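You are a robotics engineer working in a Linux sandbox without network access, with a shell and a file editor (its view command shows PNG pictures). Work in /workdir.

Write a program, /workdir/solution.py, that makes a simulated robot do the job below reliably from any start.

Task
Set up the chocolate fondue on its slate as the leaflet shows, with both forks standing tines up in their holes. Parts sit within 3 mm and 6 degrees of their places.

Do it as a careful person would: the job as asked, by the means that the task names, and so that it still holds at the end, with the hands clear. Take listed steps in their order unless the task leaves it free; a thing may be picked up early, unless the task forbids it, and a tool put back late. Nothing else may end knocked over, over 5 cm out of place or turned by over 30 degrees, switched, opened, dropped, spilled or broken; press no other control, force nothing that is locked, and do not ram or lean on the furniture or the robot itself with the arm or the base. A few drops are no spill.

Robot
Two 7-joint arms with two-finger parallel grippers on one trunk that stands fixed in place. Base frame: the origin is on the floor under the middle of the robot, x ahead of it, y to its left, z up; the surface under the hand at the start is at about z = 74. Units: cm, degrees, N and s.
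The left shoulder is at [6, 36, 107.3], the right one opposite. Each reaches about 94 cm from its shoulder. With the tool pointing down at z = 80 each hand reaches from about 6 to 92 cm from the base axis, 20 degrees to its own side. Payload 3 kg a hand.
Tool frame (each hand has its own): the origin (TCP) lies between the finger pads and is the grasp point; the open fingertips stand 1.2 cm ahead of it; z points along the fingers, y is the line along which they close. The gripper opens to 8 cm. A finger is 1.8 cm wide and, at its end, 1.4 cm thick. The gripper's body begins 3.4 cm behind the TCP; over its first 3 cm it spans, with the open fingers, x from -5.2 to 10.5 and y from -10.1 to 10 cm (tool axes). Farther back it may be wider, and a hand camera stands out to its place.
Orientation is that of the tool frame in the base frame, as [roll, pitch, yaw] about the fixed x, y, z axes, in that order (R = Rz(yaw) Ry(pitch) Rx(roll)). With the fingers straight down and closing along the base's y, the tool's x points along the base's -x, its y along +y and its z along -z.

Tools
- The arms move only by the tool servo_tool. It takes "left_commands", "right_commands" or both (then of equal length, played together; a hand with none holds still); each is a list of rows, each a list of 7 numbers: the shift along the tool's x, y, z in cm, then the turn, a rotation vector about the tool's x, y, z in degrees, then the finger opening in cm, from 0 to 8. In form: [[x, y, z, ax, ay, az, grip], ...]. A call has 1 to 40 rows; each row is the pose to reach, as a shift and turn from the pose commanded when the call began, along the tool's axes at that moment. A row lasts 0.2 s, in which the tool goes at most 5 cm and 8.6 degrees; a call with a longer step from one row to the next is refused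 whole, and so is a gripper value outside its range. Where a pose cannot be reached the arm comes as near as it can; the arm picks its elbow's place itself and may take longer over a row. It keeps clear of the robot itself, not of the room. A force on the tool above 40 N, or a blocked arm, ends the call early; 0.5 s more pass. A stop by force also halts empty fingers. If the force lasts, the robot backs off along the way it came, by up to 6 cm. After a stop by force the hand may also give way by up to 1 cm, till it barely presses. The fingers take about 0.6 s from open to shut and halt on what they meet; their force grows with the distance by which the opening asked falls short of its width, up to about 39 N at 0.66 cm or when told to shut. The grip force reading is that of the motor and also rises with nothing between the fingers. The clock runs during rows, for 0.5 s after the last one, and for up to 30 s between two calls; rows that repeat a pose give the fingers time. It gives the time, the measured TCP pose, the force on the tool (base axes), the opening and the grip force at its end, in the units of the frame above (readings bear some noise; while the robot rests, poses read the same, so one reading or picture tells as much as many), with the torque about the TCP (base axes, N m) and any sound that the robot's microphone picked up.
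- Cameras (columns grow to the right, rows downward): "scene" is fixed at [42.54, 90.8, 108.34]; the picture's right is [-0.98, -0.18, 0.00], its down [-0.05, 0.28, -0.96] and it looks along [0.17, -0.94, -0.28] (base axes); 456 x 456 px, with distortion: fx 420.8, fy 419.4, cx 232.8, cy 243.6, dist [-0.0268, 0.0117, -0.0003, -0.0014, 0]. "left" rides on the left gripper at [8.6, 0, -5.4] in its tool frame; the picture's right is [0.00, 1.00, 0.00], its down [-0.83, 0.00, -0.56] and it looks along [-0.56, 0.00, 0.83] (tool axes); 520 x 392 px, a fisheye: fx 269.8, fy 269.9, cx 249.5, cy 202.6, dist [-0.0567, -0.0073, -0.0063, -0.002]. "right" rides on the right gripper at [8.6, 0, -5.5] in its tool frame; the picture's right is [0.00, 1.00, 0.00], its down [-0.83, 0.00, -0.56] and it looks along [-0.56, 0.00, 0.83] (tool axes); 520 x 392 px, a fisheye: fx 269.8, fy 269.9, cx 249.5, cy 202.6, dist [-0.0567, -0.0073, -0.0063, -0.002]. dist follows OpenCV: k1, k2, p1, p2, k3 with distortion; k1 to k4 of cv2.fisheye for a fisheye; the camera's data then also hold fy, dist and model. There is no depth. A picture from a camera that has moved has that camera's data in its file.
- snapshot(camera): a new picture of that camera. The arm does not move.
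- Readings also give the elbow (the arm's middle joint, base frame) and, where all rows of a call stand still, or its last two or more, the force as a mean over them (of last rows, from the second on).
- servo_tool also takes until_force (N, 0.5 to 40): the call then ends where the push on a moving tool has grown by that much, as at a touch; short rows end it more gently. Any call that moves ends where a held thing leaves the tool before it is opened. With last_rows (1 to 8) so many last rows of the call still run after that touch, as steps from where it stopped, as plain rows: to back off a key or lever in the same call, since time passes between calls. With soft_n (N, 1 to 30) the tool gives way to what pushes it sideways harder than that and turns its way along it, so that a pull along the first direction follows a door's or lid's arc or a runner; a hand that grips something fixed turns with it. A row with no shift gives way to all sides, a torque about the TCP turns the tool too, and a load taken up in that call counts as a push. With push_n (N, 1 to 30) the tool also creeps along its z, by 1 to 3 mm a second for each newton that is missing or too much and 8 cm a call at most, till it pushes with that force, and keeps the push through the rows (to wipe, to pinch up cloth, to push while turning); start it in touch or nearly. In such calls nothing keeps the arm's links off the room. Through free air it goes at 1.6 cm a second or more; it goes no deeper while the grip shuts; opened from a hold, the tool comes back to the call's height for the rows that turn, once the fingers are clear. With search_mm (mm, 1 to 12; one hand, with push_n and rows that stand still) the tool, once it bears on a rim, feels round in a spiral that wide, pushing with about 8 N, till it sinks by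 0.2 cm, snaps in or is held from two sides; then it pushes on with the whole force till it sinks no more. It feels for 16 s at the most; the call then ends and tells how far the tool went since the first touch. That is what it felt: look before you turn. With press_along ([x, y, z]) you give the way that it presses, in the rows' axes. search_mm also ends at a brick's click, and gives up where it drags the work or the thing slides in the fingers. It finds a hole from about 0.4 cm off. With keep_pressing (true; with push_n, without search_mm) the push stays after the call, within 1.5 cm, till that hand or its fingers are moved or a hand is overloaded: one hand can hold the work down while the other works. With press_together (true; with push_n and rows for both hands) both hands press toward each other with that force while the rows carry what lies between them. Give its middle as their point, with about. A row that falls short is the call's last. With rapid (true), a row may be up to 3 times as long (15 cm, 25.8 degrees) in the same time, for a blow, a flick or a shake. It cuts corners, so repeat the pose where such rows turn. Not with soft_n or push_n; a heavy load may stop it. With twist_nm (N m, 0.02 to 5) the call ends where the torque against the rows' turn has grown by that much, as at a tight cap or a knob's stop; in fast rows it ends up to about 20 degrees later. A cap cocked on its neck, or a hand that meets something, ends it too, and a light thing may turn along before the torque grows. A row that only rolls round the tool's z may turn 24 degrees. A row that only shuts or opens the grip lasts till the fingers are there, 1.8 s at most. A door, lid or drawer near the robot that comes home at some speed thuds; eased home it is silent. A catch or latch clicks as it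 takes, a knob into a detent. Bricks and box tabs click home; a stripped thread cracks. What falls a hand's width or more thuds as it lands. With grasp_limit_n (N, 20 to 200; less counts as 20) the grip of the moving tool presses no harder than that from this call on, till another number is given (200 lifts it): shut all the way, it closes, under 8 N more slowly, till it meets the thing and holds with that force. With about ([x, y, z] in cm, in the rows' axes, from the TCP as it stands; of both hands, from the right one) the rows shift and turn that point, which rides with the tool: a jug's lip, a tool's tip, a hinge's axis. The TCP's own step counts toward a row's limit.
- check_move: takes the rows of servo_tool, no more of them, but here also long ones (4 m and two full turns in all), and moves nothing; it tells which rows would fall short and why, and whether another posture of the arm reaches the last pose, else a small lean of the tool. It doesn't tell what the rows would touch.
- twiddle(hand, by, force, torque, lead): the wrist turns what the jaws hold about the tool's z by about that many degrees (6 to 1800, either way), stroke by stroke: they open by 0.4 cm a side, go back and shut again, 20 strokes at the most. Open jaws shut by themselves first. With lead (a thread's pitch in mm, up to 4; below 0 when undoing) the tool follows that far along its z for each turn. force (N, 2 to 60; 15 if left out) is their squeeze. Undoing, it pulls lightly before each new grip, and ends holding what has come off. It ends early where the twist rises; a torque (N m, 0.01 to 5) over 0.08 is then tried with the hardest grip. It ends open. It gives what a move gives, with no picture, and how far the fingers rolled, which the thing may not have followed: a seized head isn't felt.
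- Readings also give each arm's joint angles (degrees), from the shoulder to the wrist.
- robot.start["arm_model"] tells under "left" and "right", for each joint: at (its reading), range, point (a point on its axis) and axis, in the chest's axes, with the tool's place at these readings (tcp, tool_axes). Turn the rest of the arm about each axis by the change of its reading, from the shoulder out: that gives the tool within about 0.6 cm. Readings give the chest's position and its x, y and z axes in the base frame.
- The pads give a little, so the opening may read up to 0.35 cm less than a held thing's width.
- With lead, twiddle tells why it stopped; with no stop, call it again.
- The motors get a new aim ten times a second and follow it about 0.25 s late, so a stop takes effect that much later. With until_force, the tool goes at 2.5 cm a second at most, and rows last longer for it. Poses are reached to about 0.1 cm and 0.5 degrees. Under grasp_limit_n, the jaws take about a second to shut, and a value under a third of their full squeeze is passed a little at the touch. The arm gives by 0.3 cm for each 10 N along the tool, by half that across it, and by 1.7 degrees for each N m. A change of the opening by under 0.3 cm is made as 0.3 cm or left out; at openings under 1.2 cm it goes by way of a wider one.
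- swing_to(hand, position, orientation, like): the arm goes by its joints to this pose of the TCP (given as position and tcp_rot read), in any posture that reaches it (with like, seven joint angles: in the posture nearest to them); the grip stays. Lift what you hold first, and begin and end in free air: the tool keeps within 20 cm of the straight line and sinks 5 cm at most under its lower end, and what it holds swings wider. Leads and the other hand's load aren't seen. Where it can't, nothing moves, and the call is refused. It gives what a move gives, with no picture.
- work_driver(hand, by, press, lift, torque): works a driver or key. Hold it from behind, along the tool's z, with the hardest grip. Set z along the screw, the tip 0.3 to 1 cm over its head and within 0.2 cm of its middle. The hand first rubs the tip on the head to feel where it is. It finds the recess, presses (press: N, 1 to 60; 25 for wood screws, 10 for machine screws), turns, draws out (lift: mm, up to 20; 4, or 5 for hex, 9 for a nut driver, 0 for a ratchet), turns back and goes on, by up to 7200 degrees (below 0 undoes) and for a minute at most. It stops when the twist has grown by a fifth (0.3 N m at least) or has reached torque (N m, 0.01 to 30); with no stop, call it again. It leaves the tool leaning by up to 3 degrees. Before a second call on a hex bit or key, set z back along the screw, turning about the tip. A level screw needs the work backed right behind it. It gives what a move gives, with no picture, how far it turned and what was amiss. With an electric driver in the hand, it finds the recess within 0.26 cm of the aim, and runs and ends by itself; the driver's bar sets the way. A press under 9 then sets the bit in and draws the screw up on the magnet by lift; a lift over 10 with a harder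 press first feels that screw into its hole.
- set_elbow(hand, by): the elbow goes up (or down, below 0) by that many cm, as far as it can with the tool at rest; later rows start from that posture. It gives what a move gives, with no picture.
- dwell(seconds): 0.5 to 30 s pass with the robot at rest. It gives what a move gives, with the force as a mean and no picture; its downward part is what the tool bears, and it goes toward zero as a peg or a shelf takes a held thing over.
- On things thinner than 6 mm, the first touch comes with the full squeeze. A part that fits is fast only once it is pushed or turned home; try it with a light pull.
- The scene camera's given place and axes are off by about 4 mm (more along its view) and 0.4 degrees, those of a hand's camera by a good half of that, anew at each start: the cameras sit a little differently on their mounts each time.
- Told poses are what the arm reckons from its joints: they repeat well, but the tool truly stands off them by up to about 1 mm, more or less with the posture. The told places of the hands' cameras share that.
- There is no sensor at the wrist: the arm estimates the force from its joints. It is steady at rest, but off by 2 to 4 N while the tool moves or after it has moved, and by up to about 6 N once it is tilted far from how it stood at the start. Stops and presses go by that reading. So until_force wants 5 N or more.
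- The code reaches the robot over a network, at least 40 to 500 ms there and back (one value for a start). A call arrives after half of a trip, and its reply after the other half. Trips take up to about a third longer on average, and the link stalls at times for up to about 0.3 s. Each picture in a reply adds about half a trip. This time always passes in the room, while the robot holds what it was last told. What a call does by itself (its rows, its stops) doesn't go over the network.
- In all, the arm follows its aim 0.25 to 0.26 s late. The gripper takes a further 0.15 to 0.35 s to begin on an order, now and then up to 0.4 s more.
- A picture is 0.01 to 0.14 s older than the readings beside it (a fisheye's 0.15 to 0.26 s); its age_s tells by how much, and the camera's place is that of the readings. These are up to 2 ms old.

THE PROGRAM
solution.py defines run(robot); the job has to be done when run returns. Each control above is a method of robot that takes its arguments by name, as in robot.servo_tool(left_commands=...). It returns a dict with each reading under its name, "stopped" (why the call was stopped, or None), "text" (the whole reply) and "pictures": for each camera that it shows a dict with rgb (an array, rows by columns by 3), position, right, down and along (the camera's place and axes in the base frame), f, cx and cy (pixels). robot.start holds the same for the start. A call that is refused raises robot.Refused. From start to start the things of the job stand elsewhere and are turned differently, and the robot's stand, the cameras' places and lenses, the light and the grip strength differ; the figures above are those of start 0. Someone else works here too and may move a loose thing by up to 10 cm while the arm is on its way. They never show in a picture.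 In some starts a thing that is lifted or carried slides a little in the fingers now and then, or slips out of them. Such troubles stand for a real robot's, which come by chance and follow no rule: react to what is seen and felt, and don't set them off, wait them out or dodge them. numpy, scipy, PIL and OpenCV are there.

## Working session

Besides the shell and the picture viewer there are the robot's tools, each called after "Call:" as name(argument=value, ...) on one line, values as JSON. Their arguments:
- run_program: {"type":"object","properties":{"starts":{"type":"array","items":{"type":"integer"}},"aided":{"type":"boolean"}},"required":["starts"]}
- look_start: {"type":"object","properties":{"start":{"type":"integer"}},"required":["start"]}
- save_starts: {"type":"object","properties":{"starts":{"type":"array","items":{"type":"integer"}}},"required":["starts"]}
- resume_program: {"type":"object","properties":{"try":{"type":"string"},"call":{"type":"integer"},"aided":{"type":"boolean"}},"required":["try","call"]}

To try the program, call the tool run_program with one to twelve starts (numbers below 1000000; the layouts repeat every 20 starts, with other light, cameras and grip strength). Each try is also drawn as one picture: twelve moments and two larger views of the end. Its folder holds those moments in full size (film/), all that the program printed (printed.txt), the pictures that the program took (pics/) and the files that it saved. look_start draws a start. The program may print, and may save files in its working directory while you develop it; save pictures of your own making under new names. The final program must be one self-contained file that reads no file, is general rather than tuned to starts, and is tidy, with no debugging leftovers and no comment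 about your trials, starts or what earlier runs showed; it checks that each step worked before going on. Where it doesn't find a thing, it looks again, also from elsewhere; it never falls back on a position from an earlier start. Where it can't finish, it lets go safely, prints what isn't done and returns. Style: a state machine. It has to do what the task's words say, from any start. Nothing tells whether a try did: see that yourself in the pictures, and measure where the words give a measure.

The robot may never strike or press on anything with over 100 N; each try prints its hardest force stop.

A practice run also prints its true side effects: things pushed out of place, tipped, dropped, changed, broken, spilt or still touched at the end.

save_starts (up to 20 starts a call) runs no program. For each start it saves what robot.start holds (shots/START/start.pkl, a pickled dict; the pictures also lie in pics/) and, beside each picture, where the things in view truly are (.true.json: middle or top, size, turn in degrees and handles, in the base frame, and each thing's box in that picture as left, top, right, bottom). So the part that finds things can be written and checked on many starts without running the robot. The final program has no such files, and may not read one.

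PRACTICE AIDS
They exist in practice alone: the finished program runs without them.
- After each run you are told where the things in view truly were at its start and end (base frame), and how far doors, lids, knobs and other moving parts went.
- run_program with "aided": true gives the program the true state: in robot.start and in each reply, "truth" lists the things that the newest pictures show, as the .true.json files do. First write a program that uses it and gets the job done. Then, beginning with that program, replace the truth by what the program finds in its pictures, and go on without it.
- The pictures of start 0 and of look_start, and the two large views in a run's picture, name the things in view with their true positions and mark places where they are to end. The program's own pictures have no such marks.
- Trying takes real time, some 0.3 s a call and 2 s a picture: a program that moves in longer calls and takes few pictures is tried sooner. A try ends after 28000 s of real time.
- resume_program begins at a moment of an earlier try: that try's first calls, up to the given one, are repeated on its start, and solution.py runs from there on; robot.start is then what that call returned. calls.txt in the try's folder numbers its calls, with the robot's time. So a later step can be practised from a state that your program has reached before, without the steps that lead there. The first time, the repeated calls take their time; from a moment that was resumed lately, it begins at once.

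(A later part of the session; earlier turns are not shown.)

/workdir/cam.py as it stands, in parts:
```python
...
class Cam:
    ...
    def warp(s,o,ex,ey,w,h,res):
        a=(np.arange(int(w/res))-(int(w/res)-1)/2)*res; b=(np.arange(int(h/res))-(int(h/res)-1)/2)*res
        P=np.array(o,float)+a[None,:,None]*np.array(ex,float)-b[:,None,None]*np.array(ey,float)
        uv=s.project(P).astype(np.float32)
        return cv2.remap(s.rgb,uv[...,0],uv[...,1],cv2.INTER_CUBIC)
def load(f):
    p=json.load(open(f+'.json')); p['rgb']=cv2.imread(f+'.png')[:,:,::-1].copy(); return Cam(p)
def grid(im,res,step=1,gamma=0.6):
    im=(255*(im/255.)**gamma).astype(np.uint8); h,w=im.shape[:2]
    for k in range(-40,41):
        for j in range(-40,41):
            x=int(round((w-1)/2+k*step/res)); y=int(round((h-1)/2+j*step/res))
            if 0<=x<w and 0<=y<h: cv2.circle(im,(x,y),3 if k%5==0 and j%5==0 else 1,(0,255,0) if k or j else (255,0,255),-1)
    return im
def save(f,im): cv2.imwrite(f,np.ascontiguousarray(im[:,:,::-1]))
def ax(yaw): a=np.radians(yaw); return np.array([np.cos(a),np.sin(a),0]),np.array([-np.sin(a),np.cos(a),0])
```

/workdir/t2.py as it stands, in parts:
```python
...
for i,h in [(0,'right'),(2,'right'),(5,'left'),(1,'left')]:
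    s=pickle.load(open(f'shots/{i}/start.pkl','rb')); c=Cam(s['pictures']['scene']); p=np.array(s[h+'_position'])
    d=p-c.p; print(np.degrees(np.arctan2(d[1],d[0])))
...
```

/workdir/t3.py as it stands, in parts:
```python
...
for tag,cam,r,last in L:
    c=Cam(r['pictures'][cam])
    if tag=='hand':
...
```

View /workdir/tmp/a.png

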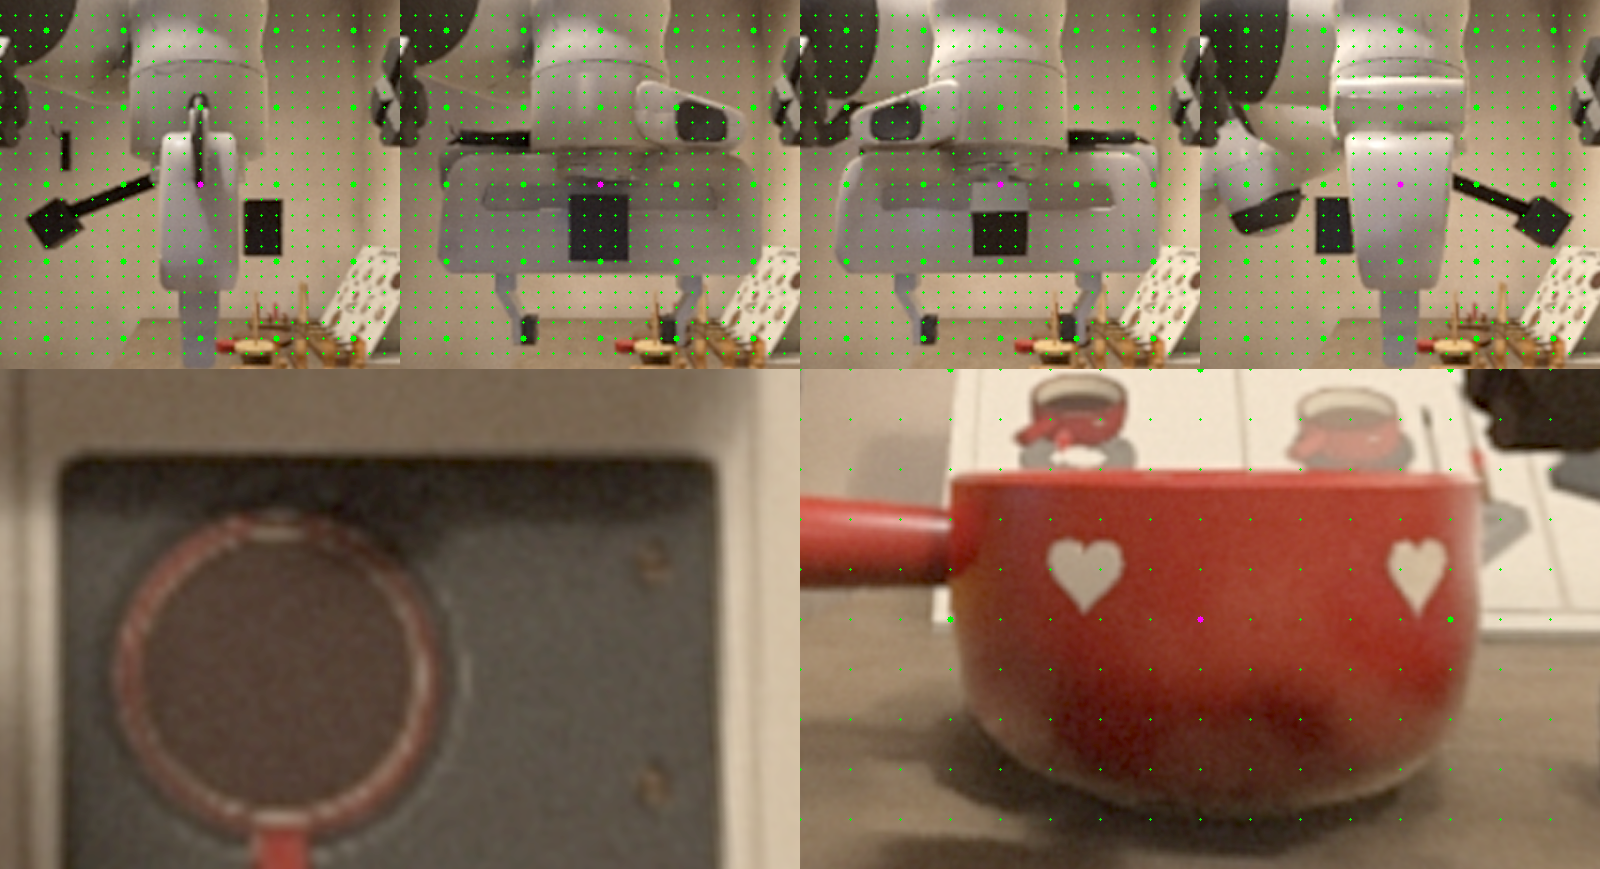

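```bash
cd /workdir; cat > t4.py <<'E'
from cam import *
ims=[]
for i in (0,8,12,19,4,13):
    s=pickle.load(open(f'shots/{i}/start.pkl','rb'))
    c=Cam(s['pictures']['left'])
    a=c.warp([70,30,74],[0,-1,0],[1,0,0],90,70,.16)
    ims.append(grid(a,.16,step=2,gamma=.7)); cv2.putText(ims[-1],str(i),(5,25),0,1,(0,255,255),2)
save('tmp/a.png',np.vstack([np.hstack(ims[:3]),np.hstack(ims[3:])]))
E
sed -i 's/cv2.circle(im,(x,y),3 if k%5==0 and j%5==0 else 1,/(k%5==0 and j%5==0 or res<.1) and cv2.circle(im,(x,y),2 if k%5==0 and j%5==0 else 1,/' cam.py; python3 t4.py
```

```text
(no output)
```

View /workdir/tmp/a.png

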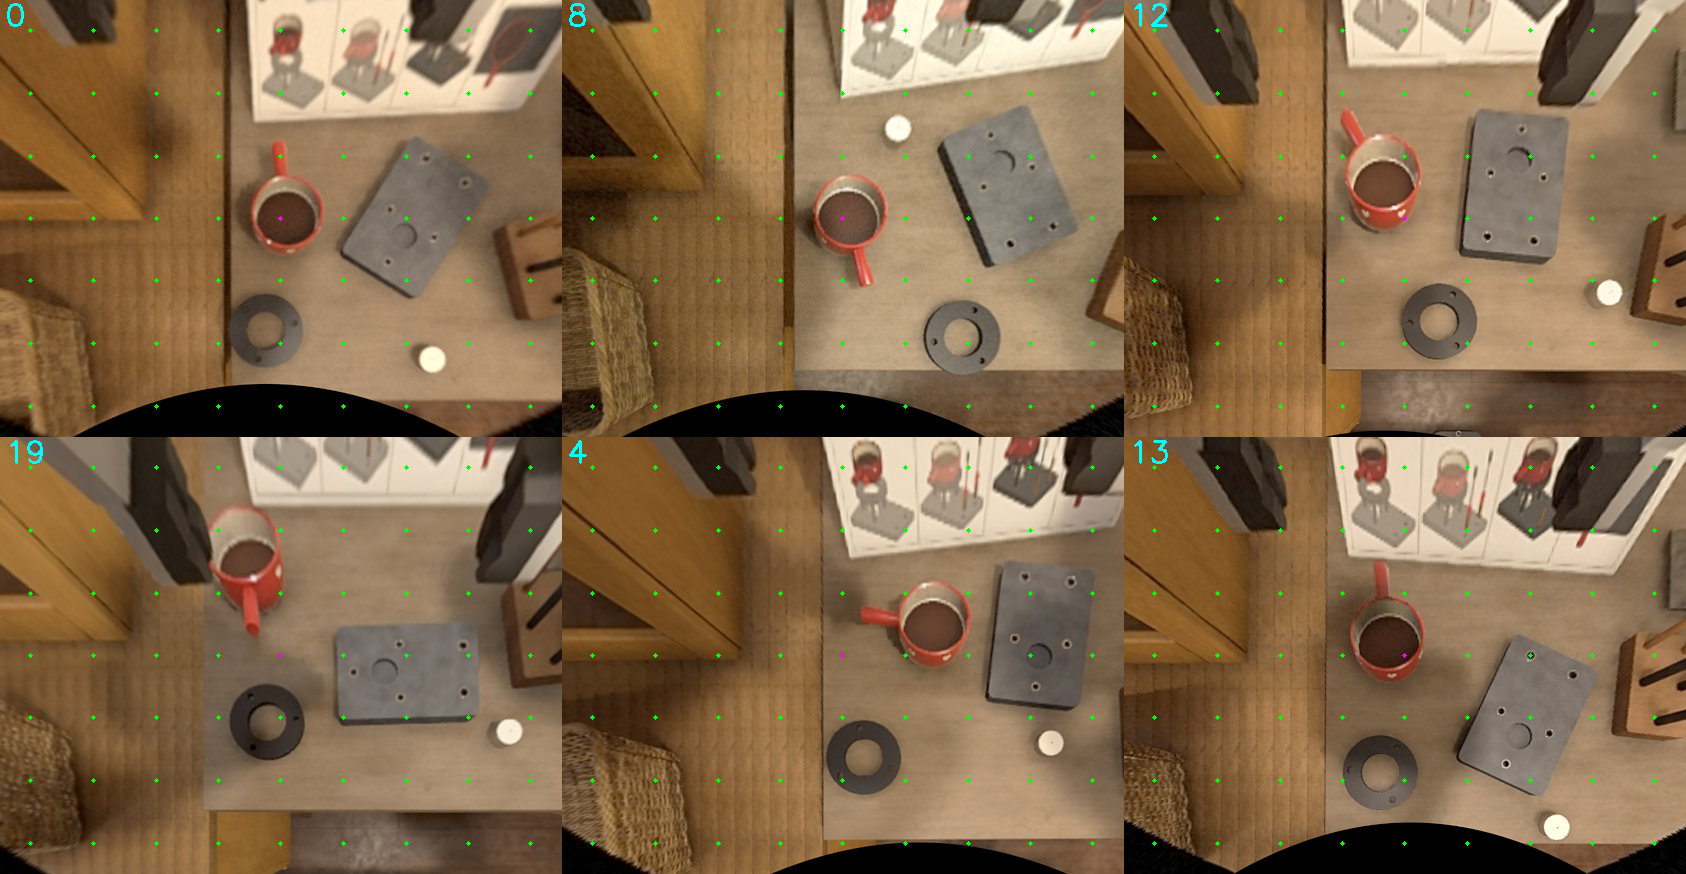

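```bash
cd /workdir; mkdir -p src; python3 - <<'E'
import json,numpy as np
from cam import ax
acc={}
for i in range(20):
    th={}
    for cam in ['scene','left','right']:
        for t in json.load(open(f'shots/{i}/pics/000_{cam}.true.json'))['things']: th[(t['name'],tuple(t['centre']))]=t
    h=[t for k,t in th.items() if k[0]=='fork holder'][0]; ex,ey=ax(h['yaw'])
    for k,t in th.items():
        if k[0] in('warmer leg','fondue fork'):
            d=np.array(k[1])-h['centre']; q=(d@ex,d@ey); acc.setdefault((round(q[0]/2.8),round(q[1]/5.5)),[]).append(q)
for k,v in acc.items(): print(k,np.mean(v,0).round(3),np.std(v,0).round(3))
E
cat > src/a_base.py <<'E'
"""Sets up the chocolate fondue on its slate, in the order of the leaflet.

Steps: candle into the recess, three legs into their bushes, ring onto the legs, pot onto the ring (handle
square to the slate, as in the leaflet's view from above), two forks tines up into their holes.
Every part is found with the hand cameras by fitting its outline, and is measured again in the fingers
before it is put down. Units: cm, degrees, N.
"""
from dataclasses import dataclass, field

import cv2
import numpy as np
from scipy.optimize import least_squares
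from scipy.spatial.transform import Rotation

# ---------------------------------------------------------------------------------------------- the kit

TABLE = 74.0

SLATE_HALF, SLATE_HEIGHT = (10.5, 7.0), 2.0
WARMER = np.array([-3.5, 0.0])
RECESS_RADIUS, RECESS_DEPTH = 2.0, 0.4
PEG_CIRCLE = [4.6 * np.array([np.cos(a), np.sin(a)]) for a in np.radians([60, 180, 300])]
LEG_HOLES = [WARMER + offset for offset in PEG_CIRCLE]
FORK_HOLES = [np.array([8.3, 3.5]), np.array([8.3, -3.5])]

HOLDER_HALF, HOLDER_HEIGHT = (4.5, 7.5), 2.6
LEG_SLOTS = [np.array([0.0, -5.5]), np.array([-2.8, 0.0]), np.array([2.8, 0.0])]
FORK_SLOTS = [np.array([-2.8, 5.5]), np.array([2.8, 5.5])]

CANDLE_RADIUS, CANDLE_HEIGHT = 1.9, 1.6
LEG_RADIUS, LEG_LENGTH, PEG_RADIUS, PEG_LENGTH = 0.7, 7.8, 0.42, 0.9
RING_OUTER, RING_INNER, RING_HOLE, RING_HEIGHT = 5.8, 3.0, 0.5, 1.0
POT_RADIUS, POT_WALL, POT_HEIGHT = 5.0, 0.4, 5.7
POT_HANDLE_END, POT_HANDLE_HEIGHT = 10.2, 4.4
FORK_LENGTH, FORK_HANDLE, FORK_RADIUS, FORK_SINK = 16.2, 7.0, 0.55, 1.4

# ---------------------------------------------------------------------------------------------- frames

UP = np.array([0.0, 0.0, 1.0])
FINGERS_DOWN = np.diag([-1.0, 1.0, -1.0])


def unit(v):
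    return v / (np.linalg.norm(v, axis=-1, keepdims=True) + 1e-12)


def wrap(angle, period=360.0):
    return (angle + period / 2) % period - period / 2


def turn(vector):
    """Rotation matrix of a rotation vector in degrees."""
    return cv2.Rodrigues(np.radians(np.asarray(vector, float)))[0]


def frame(position=(0, 0, 0), rotation=None):
    pose = np.eye(4)
    pose[:3, 3] = position
    if rotation is not None:
        pose[:3, :3] = rotation
    return pose


def upright(xy, z=0.0, yaw=0.0):
    return frame((xy[0], xy[1], z), turn((0, 0, yaw)))


def inverse(pose):
    return frame(-pose[:3, :3].T @ pose[:3, 3], pose[:3, :3].T)


def carry(pose, points):
    return np.asarray(points, float) @ pose[:3, :3].T + pose[:3, 3]


def shifted(pose, shift):
    return frame(pose[:3, 3] + shift, pose[:3, :3])


def at_height(pose, z):
    return shifted(pose, UP * (z - pose[2, 3]))


def yaw_of(pose):
    return np.degrees(np.arctan2(pose[1, 0], pose[0, 0]))


def tilt_of(pose):
    return np.degrees(np.arccos(np.clip(pose[2, 2], -1, 1)))


def apart(a, b):
    """Level distance between the origins of two poses."""
    return np.linalg.norm(a[:2, 3] - b[:2, 3])


def tool_pose(position, yaw=0.0, lean=0.0, roll=0.0):
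    """Fingers down, the camera looking toward yaw; a positive lean points the fingers that way too."""
    return frame(position, turn((0, 0, yaw)) @ turn((0, -lean, 0)) @ turn((roll, 0, 0)) @ FINGERS_DOWN)


def tool_angles(pose):
    m = pose[:3, :3] @ FINGERS_DOWN
    return np.degrees([np.arctan2(m[1, 0], m[0, 0]), np.arcsin(np.clip(m[2, 0], -1, 1)),
                       np.arctan2(m[2, 1], m[2, 2])])


def circle(radius, z, count, centre=(0, 0)):
    a = np.linspace(0, 2 * np.pi, count, endpoint=False)
    return np.c_[centre[0] + radius * np.cos(a), centre[1] + radius * np.sin(a), np.full(count, float(z))]


E
cat > src/b_arm.py <<'E'
# ---------------------------------------------------------------------------------------------- the arms

SIDE = {"left": 1.0, "right": -1.0}
UPPER_ARM, FOREARM, WRIST_TO_TCP, WRIST_OFFSET = 32.66, 39.28, 20.7, 8.8
FULL_REACH = UPPER_ARM + FOREARM
ROLL_RANGE = (-209.0, 119.0)


def shoulder(hand):
    return np.array([6.0, 36.0 * SIDE[hand], 107.3])


@dataclass
class Posture:
    """How an arm stands, elbow up, for a tool pose."""
    spare_reach: float
    bend: float
    roll: float
    wrist: np.ndarray
    elbow: np.ndarray

    @classmethod
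    def of(cls, hand, pose):
        base, z = shoulder(hand), pose[:3, 2]
        hub = pose[:3, 3] - WRIST_TO_TCP * z
        forearm = unit(hub - base)
        for _ in range(4):
            out = unit(forearm - (forearm @ z) * z)
            wrist = hub - WRIST_OFFSET * out
            span = np.linalg.norm(wrist - base)
            line = (wrist - base) / span
            above = unit(UP - line[2] * line)
            span_cut = min(span, FULL_REACH - 1e-3)
            sag = np.arccos((FOREARM ** 2 + span_cut ** 2 - UPPER_ARM ** 2) / (2 * FOREARM * span_cut))
            elbow = wrist - FOREARM * (np.cos(sag) * line - np.sin(sag) * above)
            sag += np.radians(12.1)
            forearm = np.cos(sag) * line - np.sin(sag) * above
        roll = SIDE[hand] * np.degrees(np.arctan2(-out @ pose[:3, 1], -out @ pose[:3, 0]))
        bend = np.degrees(np.arccos(np.clip(forearm @ z, -1, 1)))
        return cls(FULL_REACH - span, bend, wrap(roll + 45) - 45, wrist, elbow)

    def strain(self):
        """0 for an easy posture, above 1 for one that the arm can't be trusted to take."""
        spare_roll = min(self.roll - ROLL_RANGE[0], ROLL_RANGE[1] - self.roll)
        return max(0.0, (3.5 - self.spare_reach) / 2.7, (35 - self.bend) / 20, (25 - spare_roll) / 20)


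def between(hand, start, end, share):
    """Poses on the straight way from start to end, turning the way that keeps the wrist off its stop."""
    first, last = tool_angles(start), tool_angles(end)
    turned = SIDE[hand] * (Posture.of(hand, end).roll - Posture.of(hand, start).roll)
    for pose, sign in ((end, 1), (start, -1)):
        dx, dy = pose[:2, 3] - shoulder(hand)[:2]
        turned += sign * np.degrees(np.arctan2(dy, dx))
    last[0] = first[0] + turned + wrap(last[0] - first[0] - turned)
    shift = end[:3, 3] - start[:3, 3]
    shares = share(np.linalg.norm(shift), np.linalg.norm(last - first))
    return [tool_pose(start[:3, 3] + s * shift, *(first + s * (last - first))) for s in shares]


def eased(step, angle_step):
    """Shares of a move that starts and ends gently and keeps within the given steps per row."""
    def share(distance, angle):
        count = int(np.ceil(max(distance / step, angle / angle_step))) + 2
        speed = np.ones(count)
        if count > 3:
            speed[[0, -1]] = 0.5
        return np.cumsum(speed) / speed.sum()
    return share


class Arm:
    """One arm: keeps the commanded pose, which the rows of servo_tool refer to, and the last readings."""

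    def __init__(self, robot, hand):
        self.robot, self.hand = robot, hand
        self.reply = robot.start
        self.aim = self.pose
        self.opening = 8.0
        self.mount = np.eye(4)

    @property
    def pose(self):
        angles = Rotation.from_euler("xyz", self.reply[self.hand + "_tcp_rot"], degrees=True)
        return frame(self.reply[self.hand + "_position"], angles.as_matrix())

    @property
    def width(self):
        return self.reply[self.hand + "_gripper_width"]

    @property
    def force(self):
        return np.array(self.reply.get(self.hand + "_mean force", self.reply[self.hand + "_contact_force"]))

    def play(self, poses, **options):
        """Plays one pose per row. Returns why the arm stopped early, or None."""
        while poses:
            rows = []
            for pose in poses[:40]:
                step = inverse(self.aim) @ pose
                vector = Rotation.from_matrix(step[:3, :3]).as_rotvec(degrees=True)
                if np.linalg.norm(vector) > 170:
                    break
                rows.append([float(v) for v in (*step[:3, 3], *vector, self.opening)])
            self.reply = self.robot.servo_tool(**{self.hand + "_commands": rows}, **options)
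            self.aim, poses = poses[len(rows) - 1], poses[len(rows):]
            miss = inverse(self.aim) @ self.pose
            stopped = self.reply["stopped"]
            if not stopped and "push_n" not in options and (np.linalg.norm(miss[:3, 3]) > 1 or tilt_of(miss) > 4):
                stopped = "fell short"
            if stopped or "push_n" in options:
                self.aim = self.pose
            if stopped:
                return stopped
        return None

    def move(self, *targets, step=4.0, angle_step=8.0, **options):
        poses, start = [], self.aim
        for target in targets:
            poses += between(self.hand, start, target, eased(step, angle_step))
            start = target
        return self.play(poses + [start], **options)

    def settle(self, target, tolerance=0.035):
        """Nudges the aim till the measured pose is at the target, against the joints' friction."""
        for _ in range(4):
            error = target[:3, 3] - self.pose[:3, 3]
            if np.linalg.norm(error[:2]) < tolerance:
                return
            self.play([shifted(self.aim, np.clip(error, -0.3, 0.3))] * 3)

    def grip(self, opening, **options):
        self.opening = opening
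        return self.play([self.aim] * 3, **options)


E
cat > src/c_plan.py <<'E'
# ---------------------------------------------------------------------------------------------- clearance


def rod(start, end, radius):
    """A rod as a row of balls (x, y, z, radius), the end balls within its length."""
    start, end = np.array(start, float), np.array(end, float)
    inset = radius * unit(end - start)
    points = np.linspace(start + inset, end - inset, int(np.linalg.norm(end - start) / 0.7) + 2)
    return np.c_[points, np.full(len(points), radius)]


def balls(*point_sets):
    points = np.vstack(point_sets)
    return np.c_[points, np.zeros(len(points))]


def board(half, z):
    x, y = np.meshgrid(*[np.linspace(-h, h, int(h * 1.5) + 1) for h in half])
    return balls(np.c_[x.ravel(), y.ravel(), np.full(x.size, z)])


BODIES = {
    "slate": board(SLATE_HALF, SLATE_HEIGHT),
    "holder": board(HOLDER_HALF, HOLDER_HEIGHT),
    "candle": balls(*[circle(r, z, 10) for r, z in ((CANDLE_RADIUS, 0), (CANDLE_RADIUS, CANDLE_HEIGHT), (0.3, 1.8))]),
    "leg": rod((0, 0, 0), (0, 0, LEG_LENGTH), LEG_RADIUS),
    "ring": balls(*[circle(r, z, 30) for r in (RING_INNER, RING_OUTER) for z in (0, RING_HEIGHT)]),
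    "pot": np.vstack([balls(circle(3.5, 0, 16), circle(POT_RADIUS, 2.5, 30), circle(POT_RADIUS, POT_HEIGHT, 30),
                            circle(2.5, POT_HEIGHT, 10)),
                      rod((0, -POT_RADIUS, POT_HANDLE_HEIGHT), (0, -POT_HANDLE_END, POT_HANDLE_HEIGHT), 1.0)]),
    "fork": np.vstack([rod((0, 0, 0), (0, 0, FORK_HANDLE), FORK_RADIUS),
                       rod((0, 0, FORK_HANDLE), (0, 0, FORK_LENGTH), 0.35)]),
}


def body(kind, pose):
    return np.c_[carry(pose, BODIES[kind][:, :3]), BODIES[kind][:, 3]]


def gripper_boxes(opening):
    """The gripper as boxes in the tool frame: (low corner, high corner) each."""
    gap = opening / 2
    boxes = [((-2.8, -10.4, -11.0), (2.8, 10.4, -3.4)),
             ((-5.2, -1.7, -8.0), (-2.8, 1.7, -4.3)),
             ((7.5, -1.5, -8.3), (11.0, 1.5, -4.6)),
             ((2.8, -0.5, -9.7), (8.0, 0.5, -6.8)),
             ((-4.5, -4.5, -26.0), (4.5, 9.2, -11.0))]
    for low, high in (((-0.9, gap, -0.8), (0.9, gap + 1.4, 1.2)), ((-1.1, gap, -3.4), (1.1, gap + 2.7, -0.8))):
        boxes += [(low, high), ((low[0], -high[1], low[2]), (high[0], -low[1], high[2]))]
    return np.array(boxes)


def box_corners(boxes):
    pick = np.array([[(i >> k) & 1 for k in range(3)] for i in range(8)], bool)
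    return np.where(pick, boxes[:, 1:2], boxes[:, 0:1])


def clearance(hand, pose, opening, obstacles, load=None):
    """Least gap between the obstacles and the gripper, the forearm or the load (balls in the tool frame)."""
    boxes = gripper_boxes(opening)
    near = obstacles[np.linalg.norm(obstacles[:, :3] - pose[:3, 3], axis=1) < 32]
    gap = carry(pose, box_corners(boxes[:5]).reshape(-1, 3))[:, 2].min() - TABLE
    if not len(near):
        return gap
    local = carry(inverse(pose), near[:, :3])
    beyond = np.maximum(boxes[:, 0] - local[:, None], local[:, None] - boxes[:, 1])
    signed = np.linalg.norm(np.maximum(beyond, 0), axis=2) + np.minimum(beyond.max(axis=2), 0)
    gap = min(gap, (signed.min(axis=1) - near[:, 3]).min())
    posture = Posture.of(hand, pose)
    line = posture.elbow - posture.wrist
    offset = near[:, :3] - posture.wrist
    along = np.clip(offset @ line / (line @ line), 0, 1)
    gap = min(gap, (np.linalg.norm(offset - along[:, None] * line, axis=1) - near[:, 3]).min() - 7.5)
    if load is not None:
        close = np.all((local > load[:, :3].min(axis=0) - 4) & (local < load[:, :3].max(axis=0) + 4), axis=1)
        if close.any():
            spans = np.linalg.norm(local[close, None] - load[:, :3], axis=2)
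            gap = min(gap, (spans - near[close, 3:] - load[:, 3]).min())
    return gap


def burden(hand, pose, opening, obstacles, load=None, least=0.25, ample=2.0):
    """Cost of a tool pose: it grows with strain and with nearness to things, and is infinite beyond the limits."""
    strain = Posture.of(hand, pose).strain()
    if strain > 1:
        return np.inf
    gap = clearance(hand, pose, opening, obstacles, load)
    if gap < least:
        return np.inf
    return 4 * strain ** 2 + 6 * max(0.0, (ample - gap) / (ample - least)) ** 2


def route(hand, start, end, opening, obstacles, load=None):
    """Waypoints from start to end: straight up, across at the lowest clear height, straight down."""
    floor = max(start[2, 3], end[2, 3])
    side = np.cross(UP, unit((end[:3, 3] - start[:3, 3]) * (1, 1, 0)))
    options = sorted((rise + 0.4 * abs(bow), rise, bow) for rise in range(0, 32, 2) for bow in (0, 7, -7, 14, -14))
    coarse = eased(1.5, 8.0)
    for margin in (2.0, 1.0):
        for _, rise, bow in options:
            across = [at_height(start, floor + rise), at_height(end, floor + rise)]
            if bow:
                middle = between(hand, *across, lambda *_: [0.5])[0]
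                across.insert(1, shifted(middle, bow * side))
            if any(Posture.of(hand, pose).strain() > 1.15 for pose in across[1:]):
                continue
            if all(clearance(hand, pose, opening, obstacles, load) > margin
                   and Posture.of(hand, pose).strain() < 1.3
                   for a, b in zip(across, across[1:]) for pose in between(hand, a, b, coarse)):
                return ([across[0]] if across[0][2, 3] > start[2, 3] + 0.01 else []) + across[1:] + (
                    [end] if across[-1][2, 3] > end[2, 3] + 0.01 else [])
    return None


# ---------------------------------------------------------------------------------------------- grasps

LEANS = (0, -8, 8, -15, 15, -22, 22, 30)
JAWS = {"candle": 6.4, "leg": 3.6, "ring": 5.0, "pot": 3.0, "fork": 2.4}
SPINS = {"candle": range(0, 360, 15), "leg": range(0, 360, 15), "ring": (0, 120, 240), "pot": (0,), "fork": (0, 180)}


def grasps(kind):
    """Tool poses in the frame of an upright part, each with a cost for how little it is liked."""
    for lean in LEANS:
        tip = 1.2 * np.cos(np.radians(lean)) + 0.9 * abs(np.sin(np.radians(lean)))
        cost = (lean / 14) ** 2
        if kind == "candle":
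            options = [((0, 0, RECESS_DEPTH + 0.25 + tip), yaw) for yaw in range(0, 360, 15)]
        elif kind == "leg":
            options = [((0, 0, LEG_LENGTH - PEG_LENGTH - 1.0), yaw) for yaw in range(0, 360, 15)]
        elif kind == "fork":
            options = [((0, 0, FORK_LENGTH - 2.2), yaw) for yaw in (0, 180)]
        else:
            if kind == "ring":
                radius, z, bearings = (RING_INNER + RING_OUTER) / 2, 0.15 + tip, range(0, 360, 20)
            else:
                radius, z, bearings = POT_RADIUS - POT_WALL / 2, POT_HEIGHT - 2.0 + tip, range(-45, 226, 15)
            options = [((radius * np.cos(np.radians(b)), radius * np.sin(np.radians(b)), z), b + side)
                       for b in bearings for side in (90, -90)]
            cost *= 2
        for position, yaw in options:
            yield tool_pose(position, yaw, lean), cost


@dataclass
class Plan:
    hand: str
    grasp: np.ndarray
    seat: np.ndarray
    cost: float


def best_plan(kind, source, seat, obstacles, hand_costs, spins):
    """The hand and grasp that take a part from its pose to its seat most easily; spins turn the seat."""
    best, opening = None, JAWS[kind]
    for hand, hand_cost in hand_costs.items():
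        place_costs = {}
        for grasp, cost in grasps(kind):
            cost += hand_cost
            if best and cost >= best.cost:
                continue
            pick = source @ grasp
            cost += burden(hand, pick, opening, obstacles) + stretch(hand, pick, kind)
            if cost == np.inf or best and cost >= best.cost:
                continue
            for spin in spins:
                spun = seat @ upright((0, 0), 0, spin)
                place = spun @ grasp
                key = np.round(place, 2).astype(np.float32).__add__(0.0).tobytes()
                if key not in place_costs:
                    place_costs[key] = (burden(hand, place, opening - 1, obstacles, least=0.1, ample=1.0)
                                        + stretch(hand, place, kind) + (Posture.of(hand, place).roll + 20) ** 2 / 150 ** 2)
                total = cost + place_costs[key] + (Posture.of(hand, pick).roll + 20) ** 2 / 150 ** 2
                if total < (best.cost if best else np.inf):
                    best = Plan(hand, grasp, spun, total)
    return best


def stretch(hand, pose, kind):
    """Cost of rising from a grasp to the height that the part is carried at."""
    strain = Posture.of(hand, shifted(pose, UP * (9 if kind in ("leg", "fork") else 4))).strain()
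    return np.inf if strain > 1 else 2 * strain ** 2


E
cat > src/dev_truth.py <<'E'
def true_world(things):
    w={'leg':[],'fork':[]}
    for t in things:
        k=t['name'].split()[-1]
        if t['name'].split()[0] not in('fondue','warmer','fork'): continue
        P=upright(t['centre'],t['foot_top_z'][0],t['yaw'])
        if k=='pot': P=P@frame((0,2.6,0))
        if k in('leg','fork'): w[k].append(P)
        else: w[k]=P
    return w
E
cat > t5.py <<'E'
import json,time,pickle
for f in ['a_base','b_arm','c_plan','dev_truth']: exec(open(f'src/{f}.py').read())
for tag,cam,r,last in pickle.load(open('runs/004_start2/log.pkl','rb'))[:4]+pickle.load(open('runs/003_start2/log.pkl','rb'))[3:]:
    T=frame(last[cam+'_position'],Rotation.from_euler('xyz',last[cam+'_tcp_rot'],degrees=True).as_matrix()); p=Posture.of(cam,T)
    print(cam,round(p.spare_reach,1),round(p.bend),round(p.roll),p.elbow.round(),last[cam+'_joint angles'][2:],last[cam+'_elbow'])
for i in range(20):
    th={}
    for cam in ['scene','left','right']:
        for t in json.load(open(f'shots/{i}/pics/000_{cam}.true.json'))['things']: th[(t['name'],tuple(t['centre']))]=t
    w=true_world(th.values()); S,H=w['slate'],w['holder']
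    parts={'slate':('slate',S),'holder':('holder',H),'candle':('candle',w['candle']),'ring':('ring',w['ring']),'pot':('pot',w['pot'])}
    for k in range(3): parts[f'leg{k}']=('leg',H@upright(LEG_SLOTS[k],1.7))
    for k in range(2): parts[f'fork{k}']=('fork',H@upright(FORK_SLOTS[k],1.2))
    seats={'candle':S@upright(WARMER,1.6),**{f'leg{k}':S@upright(LEG_HOLES[k],1.1) for k in range(3)},'ring':S@upright(WARMER,8),'pot':S@upright(WARMER,9),**{f'fork{k}':S@upright(FORK_HOLES[k],.6) for k in range(2)}}
    out=[];t=time.time()
    for n,seat in seats.items():
        kind,src=parts.pop(n); obs=np.vstack([body(*v) for v in parts.values()])
        pl=best_plan(kind,src,seat,obs,{'left':0,'right':0},SPINS[kind])
        if pl:
            out.append(f"{n[0]+n[-1]}:{pl.hand[0].upper()}{tool_angles(pl.grasp)[1]:.0f}/{pl.cost:.1f}")
        else: out.append(n+':NONE')
        parts[n]=(kind,seat)
    print(i,' '.join(out),round(time.time()-t,1))
E
python3 t5.py
```

```text
(-1, 0) [-2.808e+00 -1.000e-03] [0.032 0.033]
(1, 0) [2.79e+00 1.00e-03] [0.034 0.05 ]
(0, -1) [-0.014 -5.499] [0.047 0.038]
(-1, 1) [-2.797  5.512] [0.041 0.04 ]
(1, 1) [2.79  5.505] [0.053 0.046]
left 13.6 46 -70 [ 28.  23. 128.] [21.4, 98.3, -17.2, 47.5, -59.4] [30.2, 28.0, 127.69]
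left 13.5 46 -14 [ 28.  23. 128.] [11.3, 98.2, -9.2, 46.7, -9.0] [29.01, 25.69, 128.1]
left 13.5 46 50 [ 28.  23. 128.] [-0.3, 98.5, 0.5, 46.2, 50.0] [27.5, 23.27, 128.29]
left 13.5 46 111 [ 28.  23. 128.] [-11.4, 98.3, 9.0, 46.8, 105.2] [26.2, 21.0, 128.09]
left 10.4 28 32 [ 31.  28. 126.] [1.1, 89.2, -18.3, 28.0, 33.0] [31.4, 27.9, 126.19]
left 5.4 39 39 [ 32.  23. 122.] [0.8, 71.4, -18.5, 39.5, 39.1] [31.9, 22.9, 122.31]
left -0.0 104 27 [ 35.  22. 111.] [9.7, 27.1, 1.9, 103.8, 28.5] [35.19, 21.9, 110.81]
left -0.0 103 27 [ 35.  22. 110.] [9.7, 26.8, 1.8, 103.0, 28.3] [35.28, 21.79, 109.79]
left 20.4 61 8 [ 27.  31. 132.] [6.2, 115.8, 2.4, 61.3, 10.6] [27.6, 32.81, 131.6]
left 11.9 60 11 [ 31.  31. 128.] [4.7, 94.0, -1.0, 60.2, 12.6] [30.81, 31.81, 128.2]
right 29.8 41 19 [ 15. -33. 138.] [7.8, 135.8, -0.5, 41.4, 19.1] [15.31, -33.1, 138.49]
right 28.3 12 130 [ 20. -33. 137.] [-6.3, 146.8, -66.7, 4.5, 77.3] [17.7, -33.1, 137.59]
0 ce:R-8/3.8 l0:L0/0.2 l1:L8/1.9 l2:R8/2.5 rg:R8/1.3 pt:L0/0.4 f0:L0/0.3 f1:L8/0.4 1.8
1 ce:R22/6.5 l0:L0/0.0 l1:L15/1.4 l2:L15/2.5 rg:R0/0.1 pt:L0/0.2 f0:R0/0.3 f1:R0/0.4 1.0
2 ce:L-8/3.5 l0:L0/0.1 l1:L8/1.6 l2:L15/2.8 rg:R0/0.1 pt:L0/0.3 f0:R0/0.2 f1:R0/0.2 1.6
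3 ce:R-8/3.9 l0:R0/0.2 l1:L22/2.7 l2:R8/1.6 rg:R0/0.0 pt:L0/0.6 f0:R0/0.5 f1:R0/0.6 1.8
4 ce:L-8/3.5 l0:L0/0.1 l1:L8/1.5 l2:L15/2.5 rg:R0/0.1 pt:L0/0.6 f0:L15/1.6 f1:R8/1.0 1.5
5 ce:L-8/3.5 l0:R0/0.1 l1:R8/2.2 l2:R8/2.3 rg:R0/0.0 pt:L0/0.3 f0:R0/0.3 f1:R0/0.2 1.4
6 ce:L-8/3.5 l0:R0/0.2 l1:L15/1.7 l2:R8/2.0 rg:R0/0.1 pt:L0/0.5 f0:R8/0.6 f1:R8/0.6 1.6
7 ce:R-8/3.5 l0:R0/0.4 l1:L15/1.8 l2:R8/1.8 rg:R0/0.0 pt:L0/0.7 f0:L15/1.7 f1:R8/0.9 1.8
8 ce:L8/3.6 l0:L8/0.5 l1:L15/1.8 l2:L8/1.8 rg:L-8/1.0 pt:L0/0.1 f0:R0/0.1 f1:R0/0.1 1.3
9 ce:L8/3.9 l0:L0/0.1 l1:L8/1.7 l2:L15/2.9 rg:R0/0.0 pt:L0/0.5 f0:R0/0.2 f1:R0/0.2 1.0
10 ce:L-8/3.8 l0:R0/0.1 l1:R15/2.5 l2:R8/1.4 rg:R0/0.0 pt:L0/0.4 f0:R8/3.3 f1:R8/1.3 1.7
11 ce:L-8/3.5 l0:R-8/0.5 l1:L15/1.6 l2:R8/3.6 rg:R0/0.1 pt:L0/0.0 f0:R8/0.7 f1:R8/0.8 1.7
12 ce:L-8/3.5 l0:L0/0.1 l1:L8/1.4 l2:L8/1.9 rg:L-8/1.4 pt:L0/0.2 f0:L0/0.2 f1:L8/0.7 1.1
13 ce:R-8/3.5 l0:R0/0.1 l1:R8/2.0 l2:L8/2.3 rg:L-8/1.8 pt:L0/0.3 f0:L0/0.2 f1:R0/0.4 1.4
14 ce:L8/3.5 l0:R0/0.3 l1:L15/1.7 l2:R8/2.1 rg:R0/0.0 pt:L0/0.2 f0:R0/0.4 f1:R0/0.5 1.4
15 ce:R-22/9.3 l0:R-8/0.4 l1:L8/1.5 l2:R8/3.1 rg:R0/0.2 pt:L0/0.3 f0:R0/0.3 f1:R0/0.3 1.2
16 ce:L-8/3.5 l0:L0/0.2 l1:L8/1.5 l2:R8/2.8 rg:R0/0.0 pt:L0/0.2 f0:R0/0.3 f1:R0/0.3 1.9
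17 ce:R-8/3.5 l0:R-8/0.4 l1:R8/2.9 l2:R8/1.8 rg:R0/0.1 pt:L0/0.1 f0:R8/0.7 f1:R15/2.2 1.8
18 ce:L-8/3.5 l0:L0/0.1 l1:L8/1.4 l2:L22/2.9 rg:R0/0.0 pt:L0/0.4 f0:R0/0.1 f1:R0/0.1 1.7
19 ce:L-8/3.5 l0:L0/0.1 l1:L15/1.7 l2:R8/1.4 rg:L-8/0.8 pt:L0/0.0 f0:R8/0.7 f1:R0/0.2 1.4
```

```bash
cd /workdir; python3 - <<'E'
s=open('src/c_plan.py').read()
s=s.replace("""    gap = min(gap, (signed.min(axis=1) - near[:, 3]).min())
""","""    fingertips = carry(pose, box_corners(boxes[5:]).reshape(-1, 3))[:, 2].min()
    signed[near[:, 2] + near[:, 3] < fingertips - 0.1, 5:] = np.inf
    gap = min(gap, (signed.min(axis=1) - near[:, 3]).min())
""")
open('src/c_plan.py','w').write(s)
E
cat > src/dev_mech.py <<'E'
import pickle
def run(robot):
    np.set_printoptions(precision=2,suppress=True)
    arms={h:Arm(robot,h) for h in SIDE}; log=[]
    def park(h): return tool_pose((40,38*SIDE[h],108))
    def snap(a,tag,**kw):
        r=robot.snapshot(camera=a.hand); log.append(dict(tag=tag,hand=a.hand,pic=r['pictures'][a.hand],truth=r['truth'],pose=a.pose,width=a.width,**kw)); return r['truth']
    def say(a,tag,st=None):
        print(f"  {tag} t{a.reply['t']} err",a.pose[:3,3]-a.aim[:3,3],'F',a.force,'w',a.width,st or '',a.reply.get('sound',''))
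    def things(t): return t['things'] if isinstance(t,dict) else t
    try:
        seen={}
        for h,p in (('left',(50,20,110)),('right',(50,-16,110))):
            a=arms[h]; a.move(at_height(a.aim,110),tool_pose(p))
        for h in SIDE:
            for t in things(snap(arms[h],'survey')): seen[(t['name'],tuple(t['centre']))]=t
        for t in things(robot.start['truth']): seen[(t['name'],tuple(t['centre']))]=t
        w=true_world(seen.values()); S,H=w['slate'],w['holder']
        parts={'slate':('slate',S),'holder':('holder',H),'candle':('candle',w['candle']),'ring':('ring',w['ring']),'pot':('pot',w['pot'])}
        for k in range(3): parts[f'leg{k}']=('leg',H@upright(LEG_SLOTS[k],1.7))
        for k in range(2): parts[f'fork{k}']=('fork',H@upright(FORK_SLOTS[k],1.2))
        seats={'candle':S@upright(WARMER,1.6),**{f'leg{k}':S@upright(LEG_HOLES[k],1.1) for k in range(3)},'ring':S@upright(WARMER,8),'pot':S@upright(WARMER,9),**{f'fork{k}':S@upright(FORK_HOLES[k],.6) for k in range(2)}}
        for h in SIDE: arms[h].move(park(h))
        for h in SIDE:
            a=arms[h]; c=S[:3,3]*(1,1,0)+(-3,3*SIDE[h],94)
            for y in (-70,0,70):
                a.move(tool_pose(c,y-25*SIDE[h])); snap(a,'cal')
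            a.move(at_height(a.aim,100),park(h))
        cur=None
        for n,seat in seats.items():
            kind,src=parts.pop(n); obs=np.vstack([body(*v) for v in parts.values()])
            pl=best_plan(kind,src,seat,obs,{h:0 if h==cur else .7 for h in SIDE},SPINS[kind])
            a=arms[pl.hand]
            if cur and cur!=pl.hand: arms[cur].move(at_height(arms[cur].aim,100),park(cur))
            cur=pl.hand
            print(n,pl.hand,tool_angles(src@pl.grasp),tool_angles(pl.seat@pl.grasp))
            a.opening=JAWS[kind]; pick=src@pl.grasp; hov=shifted(pick,UP*5)
            a.move(*route(cur,a.aim,hov,JAWS[kind],np.vstack([obs,body(kind,src)]))); say(a,'hover')
            tr=things(snap(a,'hover',kind=kind))
            if kind in('candle','ring','pot'):
                s2=true_world(tr).get(kind)
                if s2 is not None and apart(s2,src)>.3: print('MOVED',src[:2,3],s2[:2,3]); src=s2; pick=src@pl.grasp; a.move(shifted(pick,UP*5))
            st=a.move(pick,step=2,until_force=8); say(a,'at',st); snap(a,'at',kind=kind)
            st=a.grip(0,grasp_limit_n=20 if kind=='candle' else 200); say(a,'shut',st)
            up={'candle':3,'leg':2.5,'ring':3,'pot':3,'fork':3}[kind]
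            st=a.move(shifted(pick,UP*up),step=1); say(a,'lift',st); snap(a,'lift',kind=kind,grasp=pl.grasp)
            place=pl.seat@pl.grasp; depth={'candle':.4,'leg':.9,'ring':.9,'pot':.3,'fork':1.4}[kind]
            hov=shifted(place,UP*(depth+1.0))
            load=body(kind,inverse(pl.grasp))
            st=a.move(*route(cur,a.aim,hov,a.width,obs,load),step=3,angle_step=6); say(a,'over',st)
            a.settle(hov); print('   settled',a.pose[:3,3]-hov[:3,3]); tr=things(snap(a,'over',kind=kind,grasp=pl.grasp))
            print('   truth',[(t['centre'],t['yaw'],t['tilt'],t['foot_top_z']) for t in tr if t['name'].endswith(kind) and np.linalg.norm(np.array(t['centre'][:2])-seat[:2,3])<3.2],seat[:3,3])
            st=a.move(shifted(a.aim,-UP*(depth+1.0+.8)),step=.25,until_force=6); say(a,'down',st); print('   off',a.pose[:3,3]-place[:3,3])
            if a.pose[2,3]-place[2,3]>.3 and kind in('leg','ring'):
                a.play([a.aim]*3,push_n=10,search_mm=4,press_along=[float(v) for v in -a.aim[2,:3]]); print('   search',a.pose[:3,3]-place[:3,3],[l for l in a.reply['text'].split('\n') if not l.startswith(('left','right','chest','truth'))][:3])
            a.grip(JAWS[kind]); say(a,'open')
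            a.move(shifted(a.aim,UP*5),step=2); tr=things(snap(a,'after',kind=kind))
            print('   truth',[(t['centre'],t['yaw'],t['tilt'],t['foot_top_z']) for t in tr if t['name'].endswith(kind) and np.linalg.norm(np.array(t['centre'][:2])-seat[:2,3])<3.2])
            parts[n]=(kind,seat)
        arms[cur].move(at_height(arms[cur].aim,100),park(cur))
    finally:
        pickle.dump(log,open('log.pkl','wb'))
E
cat src/{a_base,b_arm,c_plan,dev_truth,dev_mech}.py > solution.py
```

```text
(no output)
```

Call:
run_program(starts=[2], aided=true)

```text
start 2: the program ran to its end; ended at 350 s after 153 calls; force stops 0; side effects: none; picture: runs/005_start2/film.png
truly, at the start (base frame, cm): fondue slate middle [65.0, 0.8, 75.0], turned -79.0 degrees; warmer leg middle [63.7, -17.6, 79.6], turned -106.0 degrees; warmer leg middle [62.2, -23.0, 79.6], turned -106.0 degrees; warmer leg middle [57.7, -18.8, 79.6], turned -106.0 degrees; fondue fork middle [69.0, -19.2, 83.3], turned -106.0 degrees; fondue fork middle [67.4, -24.5, 83.3], turned -106.0 degrees; warmer candle middle [50.7, -8.4, 74.9], turned 14.0 degrees; warmer ring middle [50.7, 24.4, 74.5], turned -112.0 degrees; fondue pot middle [70.3, 21.9, 76.9], turned -175.0 degrees; fork holder middle [62.9, -20.3, 75.3], turned -106.0 degrees; grooved post middle [66.0, -42.4, 82.1], turned 90.0 degrees; grooved post middle [71.0, -38.4, 82.1], turned 180.0 degrees; fondue leaflet middle [92.8, 6.4, 87.3], turned -89.0 degrees; grooved post middle [76.0, -42.4, 82.1], turned 90.0 degrees; grooved post middle [81.0, -38.4, 82.1], turned 90.0 degrees; post holder middle [73.5, -40.4, 75.2], turned -90.0 degrees
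truly, at the end (base frame, cm): fondue slate middle [64.7, 0.8, 75.0], turned -78.0 degrees; warmer leg middle [62.9, 8.7, 79.0], turned -134.0 degrees; warmer leg middle [60.5, 1.1, 79.0], turned -178.0 degrees; warmer leg middle [68.3, 2.8, 79.0], turned -117.0 degrees; fondue fork middle [69.9, -6.6, 82.7], turned -79.0 degrees; fondue fork middle [63.0, -8.1, 82.7], turned -79.0 degrees; warmer candle middle [64.0, 4.3, 76.3], turned 27.0 degrees; warmer ring middle [64.4, 4.1, 83.4], turned -78.0 degrees; fondue pot middle [61.8, 3.6, 86.4], turned -77.0 degrees; grooved post middle [66.0, -42.4, 82.1], turned 90.0 degrees; grooved post middle [71.0, -38.4, 82.1], turned 180.0 degrees; chimney cap middle [63.3, -51.8, 75.0], turned -90.0 degrees; fork holder middle [62.9, -20.3, 75.3], turned -106.0 degrees; grooved post middle [76.0, -42.4, 82.1], turned 90.0 degrees
   0.   0.] [11.  0.  0.]
  hover t252.8 err [-0.13 -0.1   0.18] F [ 1.   0.1 -0.3] w 3.0  
  at t256.6 err [-0.1  -0.2   0.17] F [ 0.7 -1.5 -0.3] w 3.0  
  shut t259.2 err [-0.1  -0.19  0.21] F [ 0.37 -1.24  0.11] w 0.63  
  lift t261.3 err [-0.11 -0.17  0.18] F [ 1.5 -1.1 -3.6] w 0.61  
  over t268.6 err [-0.21 -0.12  0.14] F [ 0.  -1.2 -2.9] w 0.61  
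   settled [-0.07 -0.03  0.04]
   truth [([61.8, 3.8, 87.0], -77.0, 1, [84.0, 89.9])] [64.33  4.24 83.  ]
  down t276.9 err [0. 0. 0.] F [ 0.  -1.3 -1.6] w 0.61 stopped in row 4 (left hand): the force on the tool changed by as much as was asked; the commanded pose now lies on the row's line, as far along as the tool got 
   off [-0.04 -0.01  1.1 ]
  open t278.8 err [0.   0.   0.01] F [ 0.07 -1.17  0.39] w 3.01  
   truth [([61.8, 3.6, 86.4], -77.0, 6, [82.9, 89.9])]
fork0 right [74.  0.  0.] [101.   0.   0.]
  hover t290.4 err [ 0.12 -0.09 -0.35] F [ 0.7  0.3 -0.1] w 2.37  
  at t294.1 err [ 0.06 -0.12 -0.33] F [0.8 0.1 0.1] w 2.37  
  shut t296.6 err [ 0.07 -0.12 -0.3 ] F [0.71 0.21 0.07] w 0.2  
  lift t298.7 err [ 0.06 -0.1  -0.28] F [ 1.   0.5 -0.2] w 0.2  
  over t303.2 err [ 0.05 -0.11 -0.36] F [ 0.1 -0.2 -0.1] w 0.2  
   settled [ 0.   -0.   -0.07]
   truth [([69.9, -6.6, 85.3], -79.0, 0, [77.2, 93.4])] [70.02 -6.68 74.6 ]
  down t309.2 err [0. 0. 0.] F [ 0.9  1.4 -0.2] w 0.2 stopped in row 15 (right hand): the force on the tool changed by as much as was asked; the commanded pose now lies on the row's line, as far along as the tool got 
   off [ 0.03 -0.   -0.31]
  open t311.1 err [0. 0. 0.] F [ 1.    1.37 -0.16] w 2.4  
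   truth [([69.9, -6.6, 82.7], -79.0, 0, [74.6, 90.8])]
fork1 right [74.  0.  0.] [101.   0.   0.]
  hover t316.9 err [-0.02  0.01 -0.08] F [ 1.4  1.6 -1.1] w 2.4  
  at t320.6 err [ 0.02 -0.02 -0.02] F [1.8 0.3 0.4] w 2.4  
  shut t323.0 err [ 0.02 -0.03 -0.02] F [1.86 0.23 0.4 ] w 0.2  
  lift t325.1 err [-0.04 -0.   -0.06] F [-0.5  0.9 -1. ] w 0.2  
  over t329.8 err [-0.05 -0.01 -0.04] F [-0.2  0.6  0.3] w 0.2  
   settled [-0.01 -0.09 -0.01]
   truth [([63.1, -8.1, 85.1], -79.0, 0, [77.0, 93.2])] [63.15 -8.02 74.6 ]
  down t340.1 err [0. 0. 0.] F [ 0.2  0.5 -0.2] w 0.2 stopped in row 14 (right hand): the force on the tool changed by as much as was asked; the commanded pose now lies on the row's line, as far along as the tool got 
   off [-0.02  0.02 -0.03]
  open t342.0 err [ 0.01  0.   -0.01] F [ 0.13  0.61 -0.11] w 2.4  
   truth [([63.0, -8.1, 82.7], -79.0, 0, [74.6, 90.8])]
```

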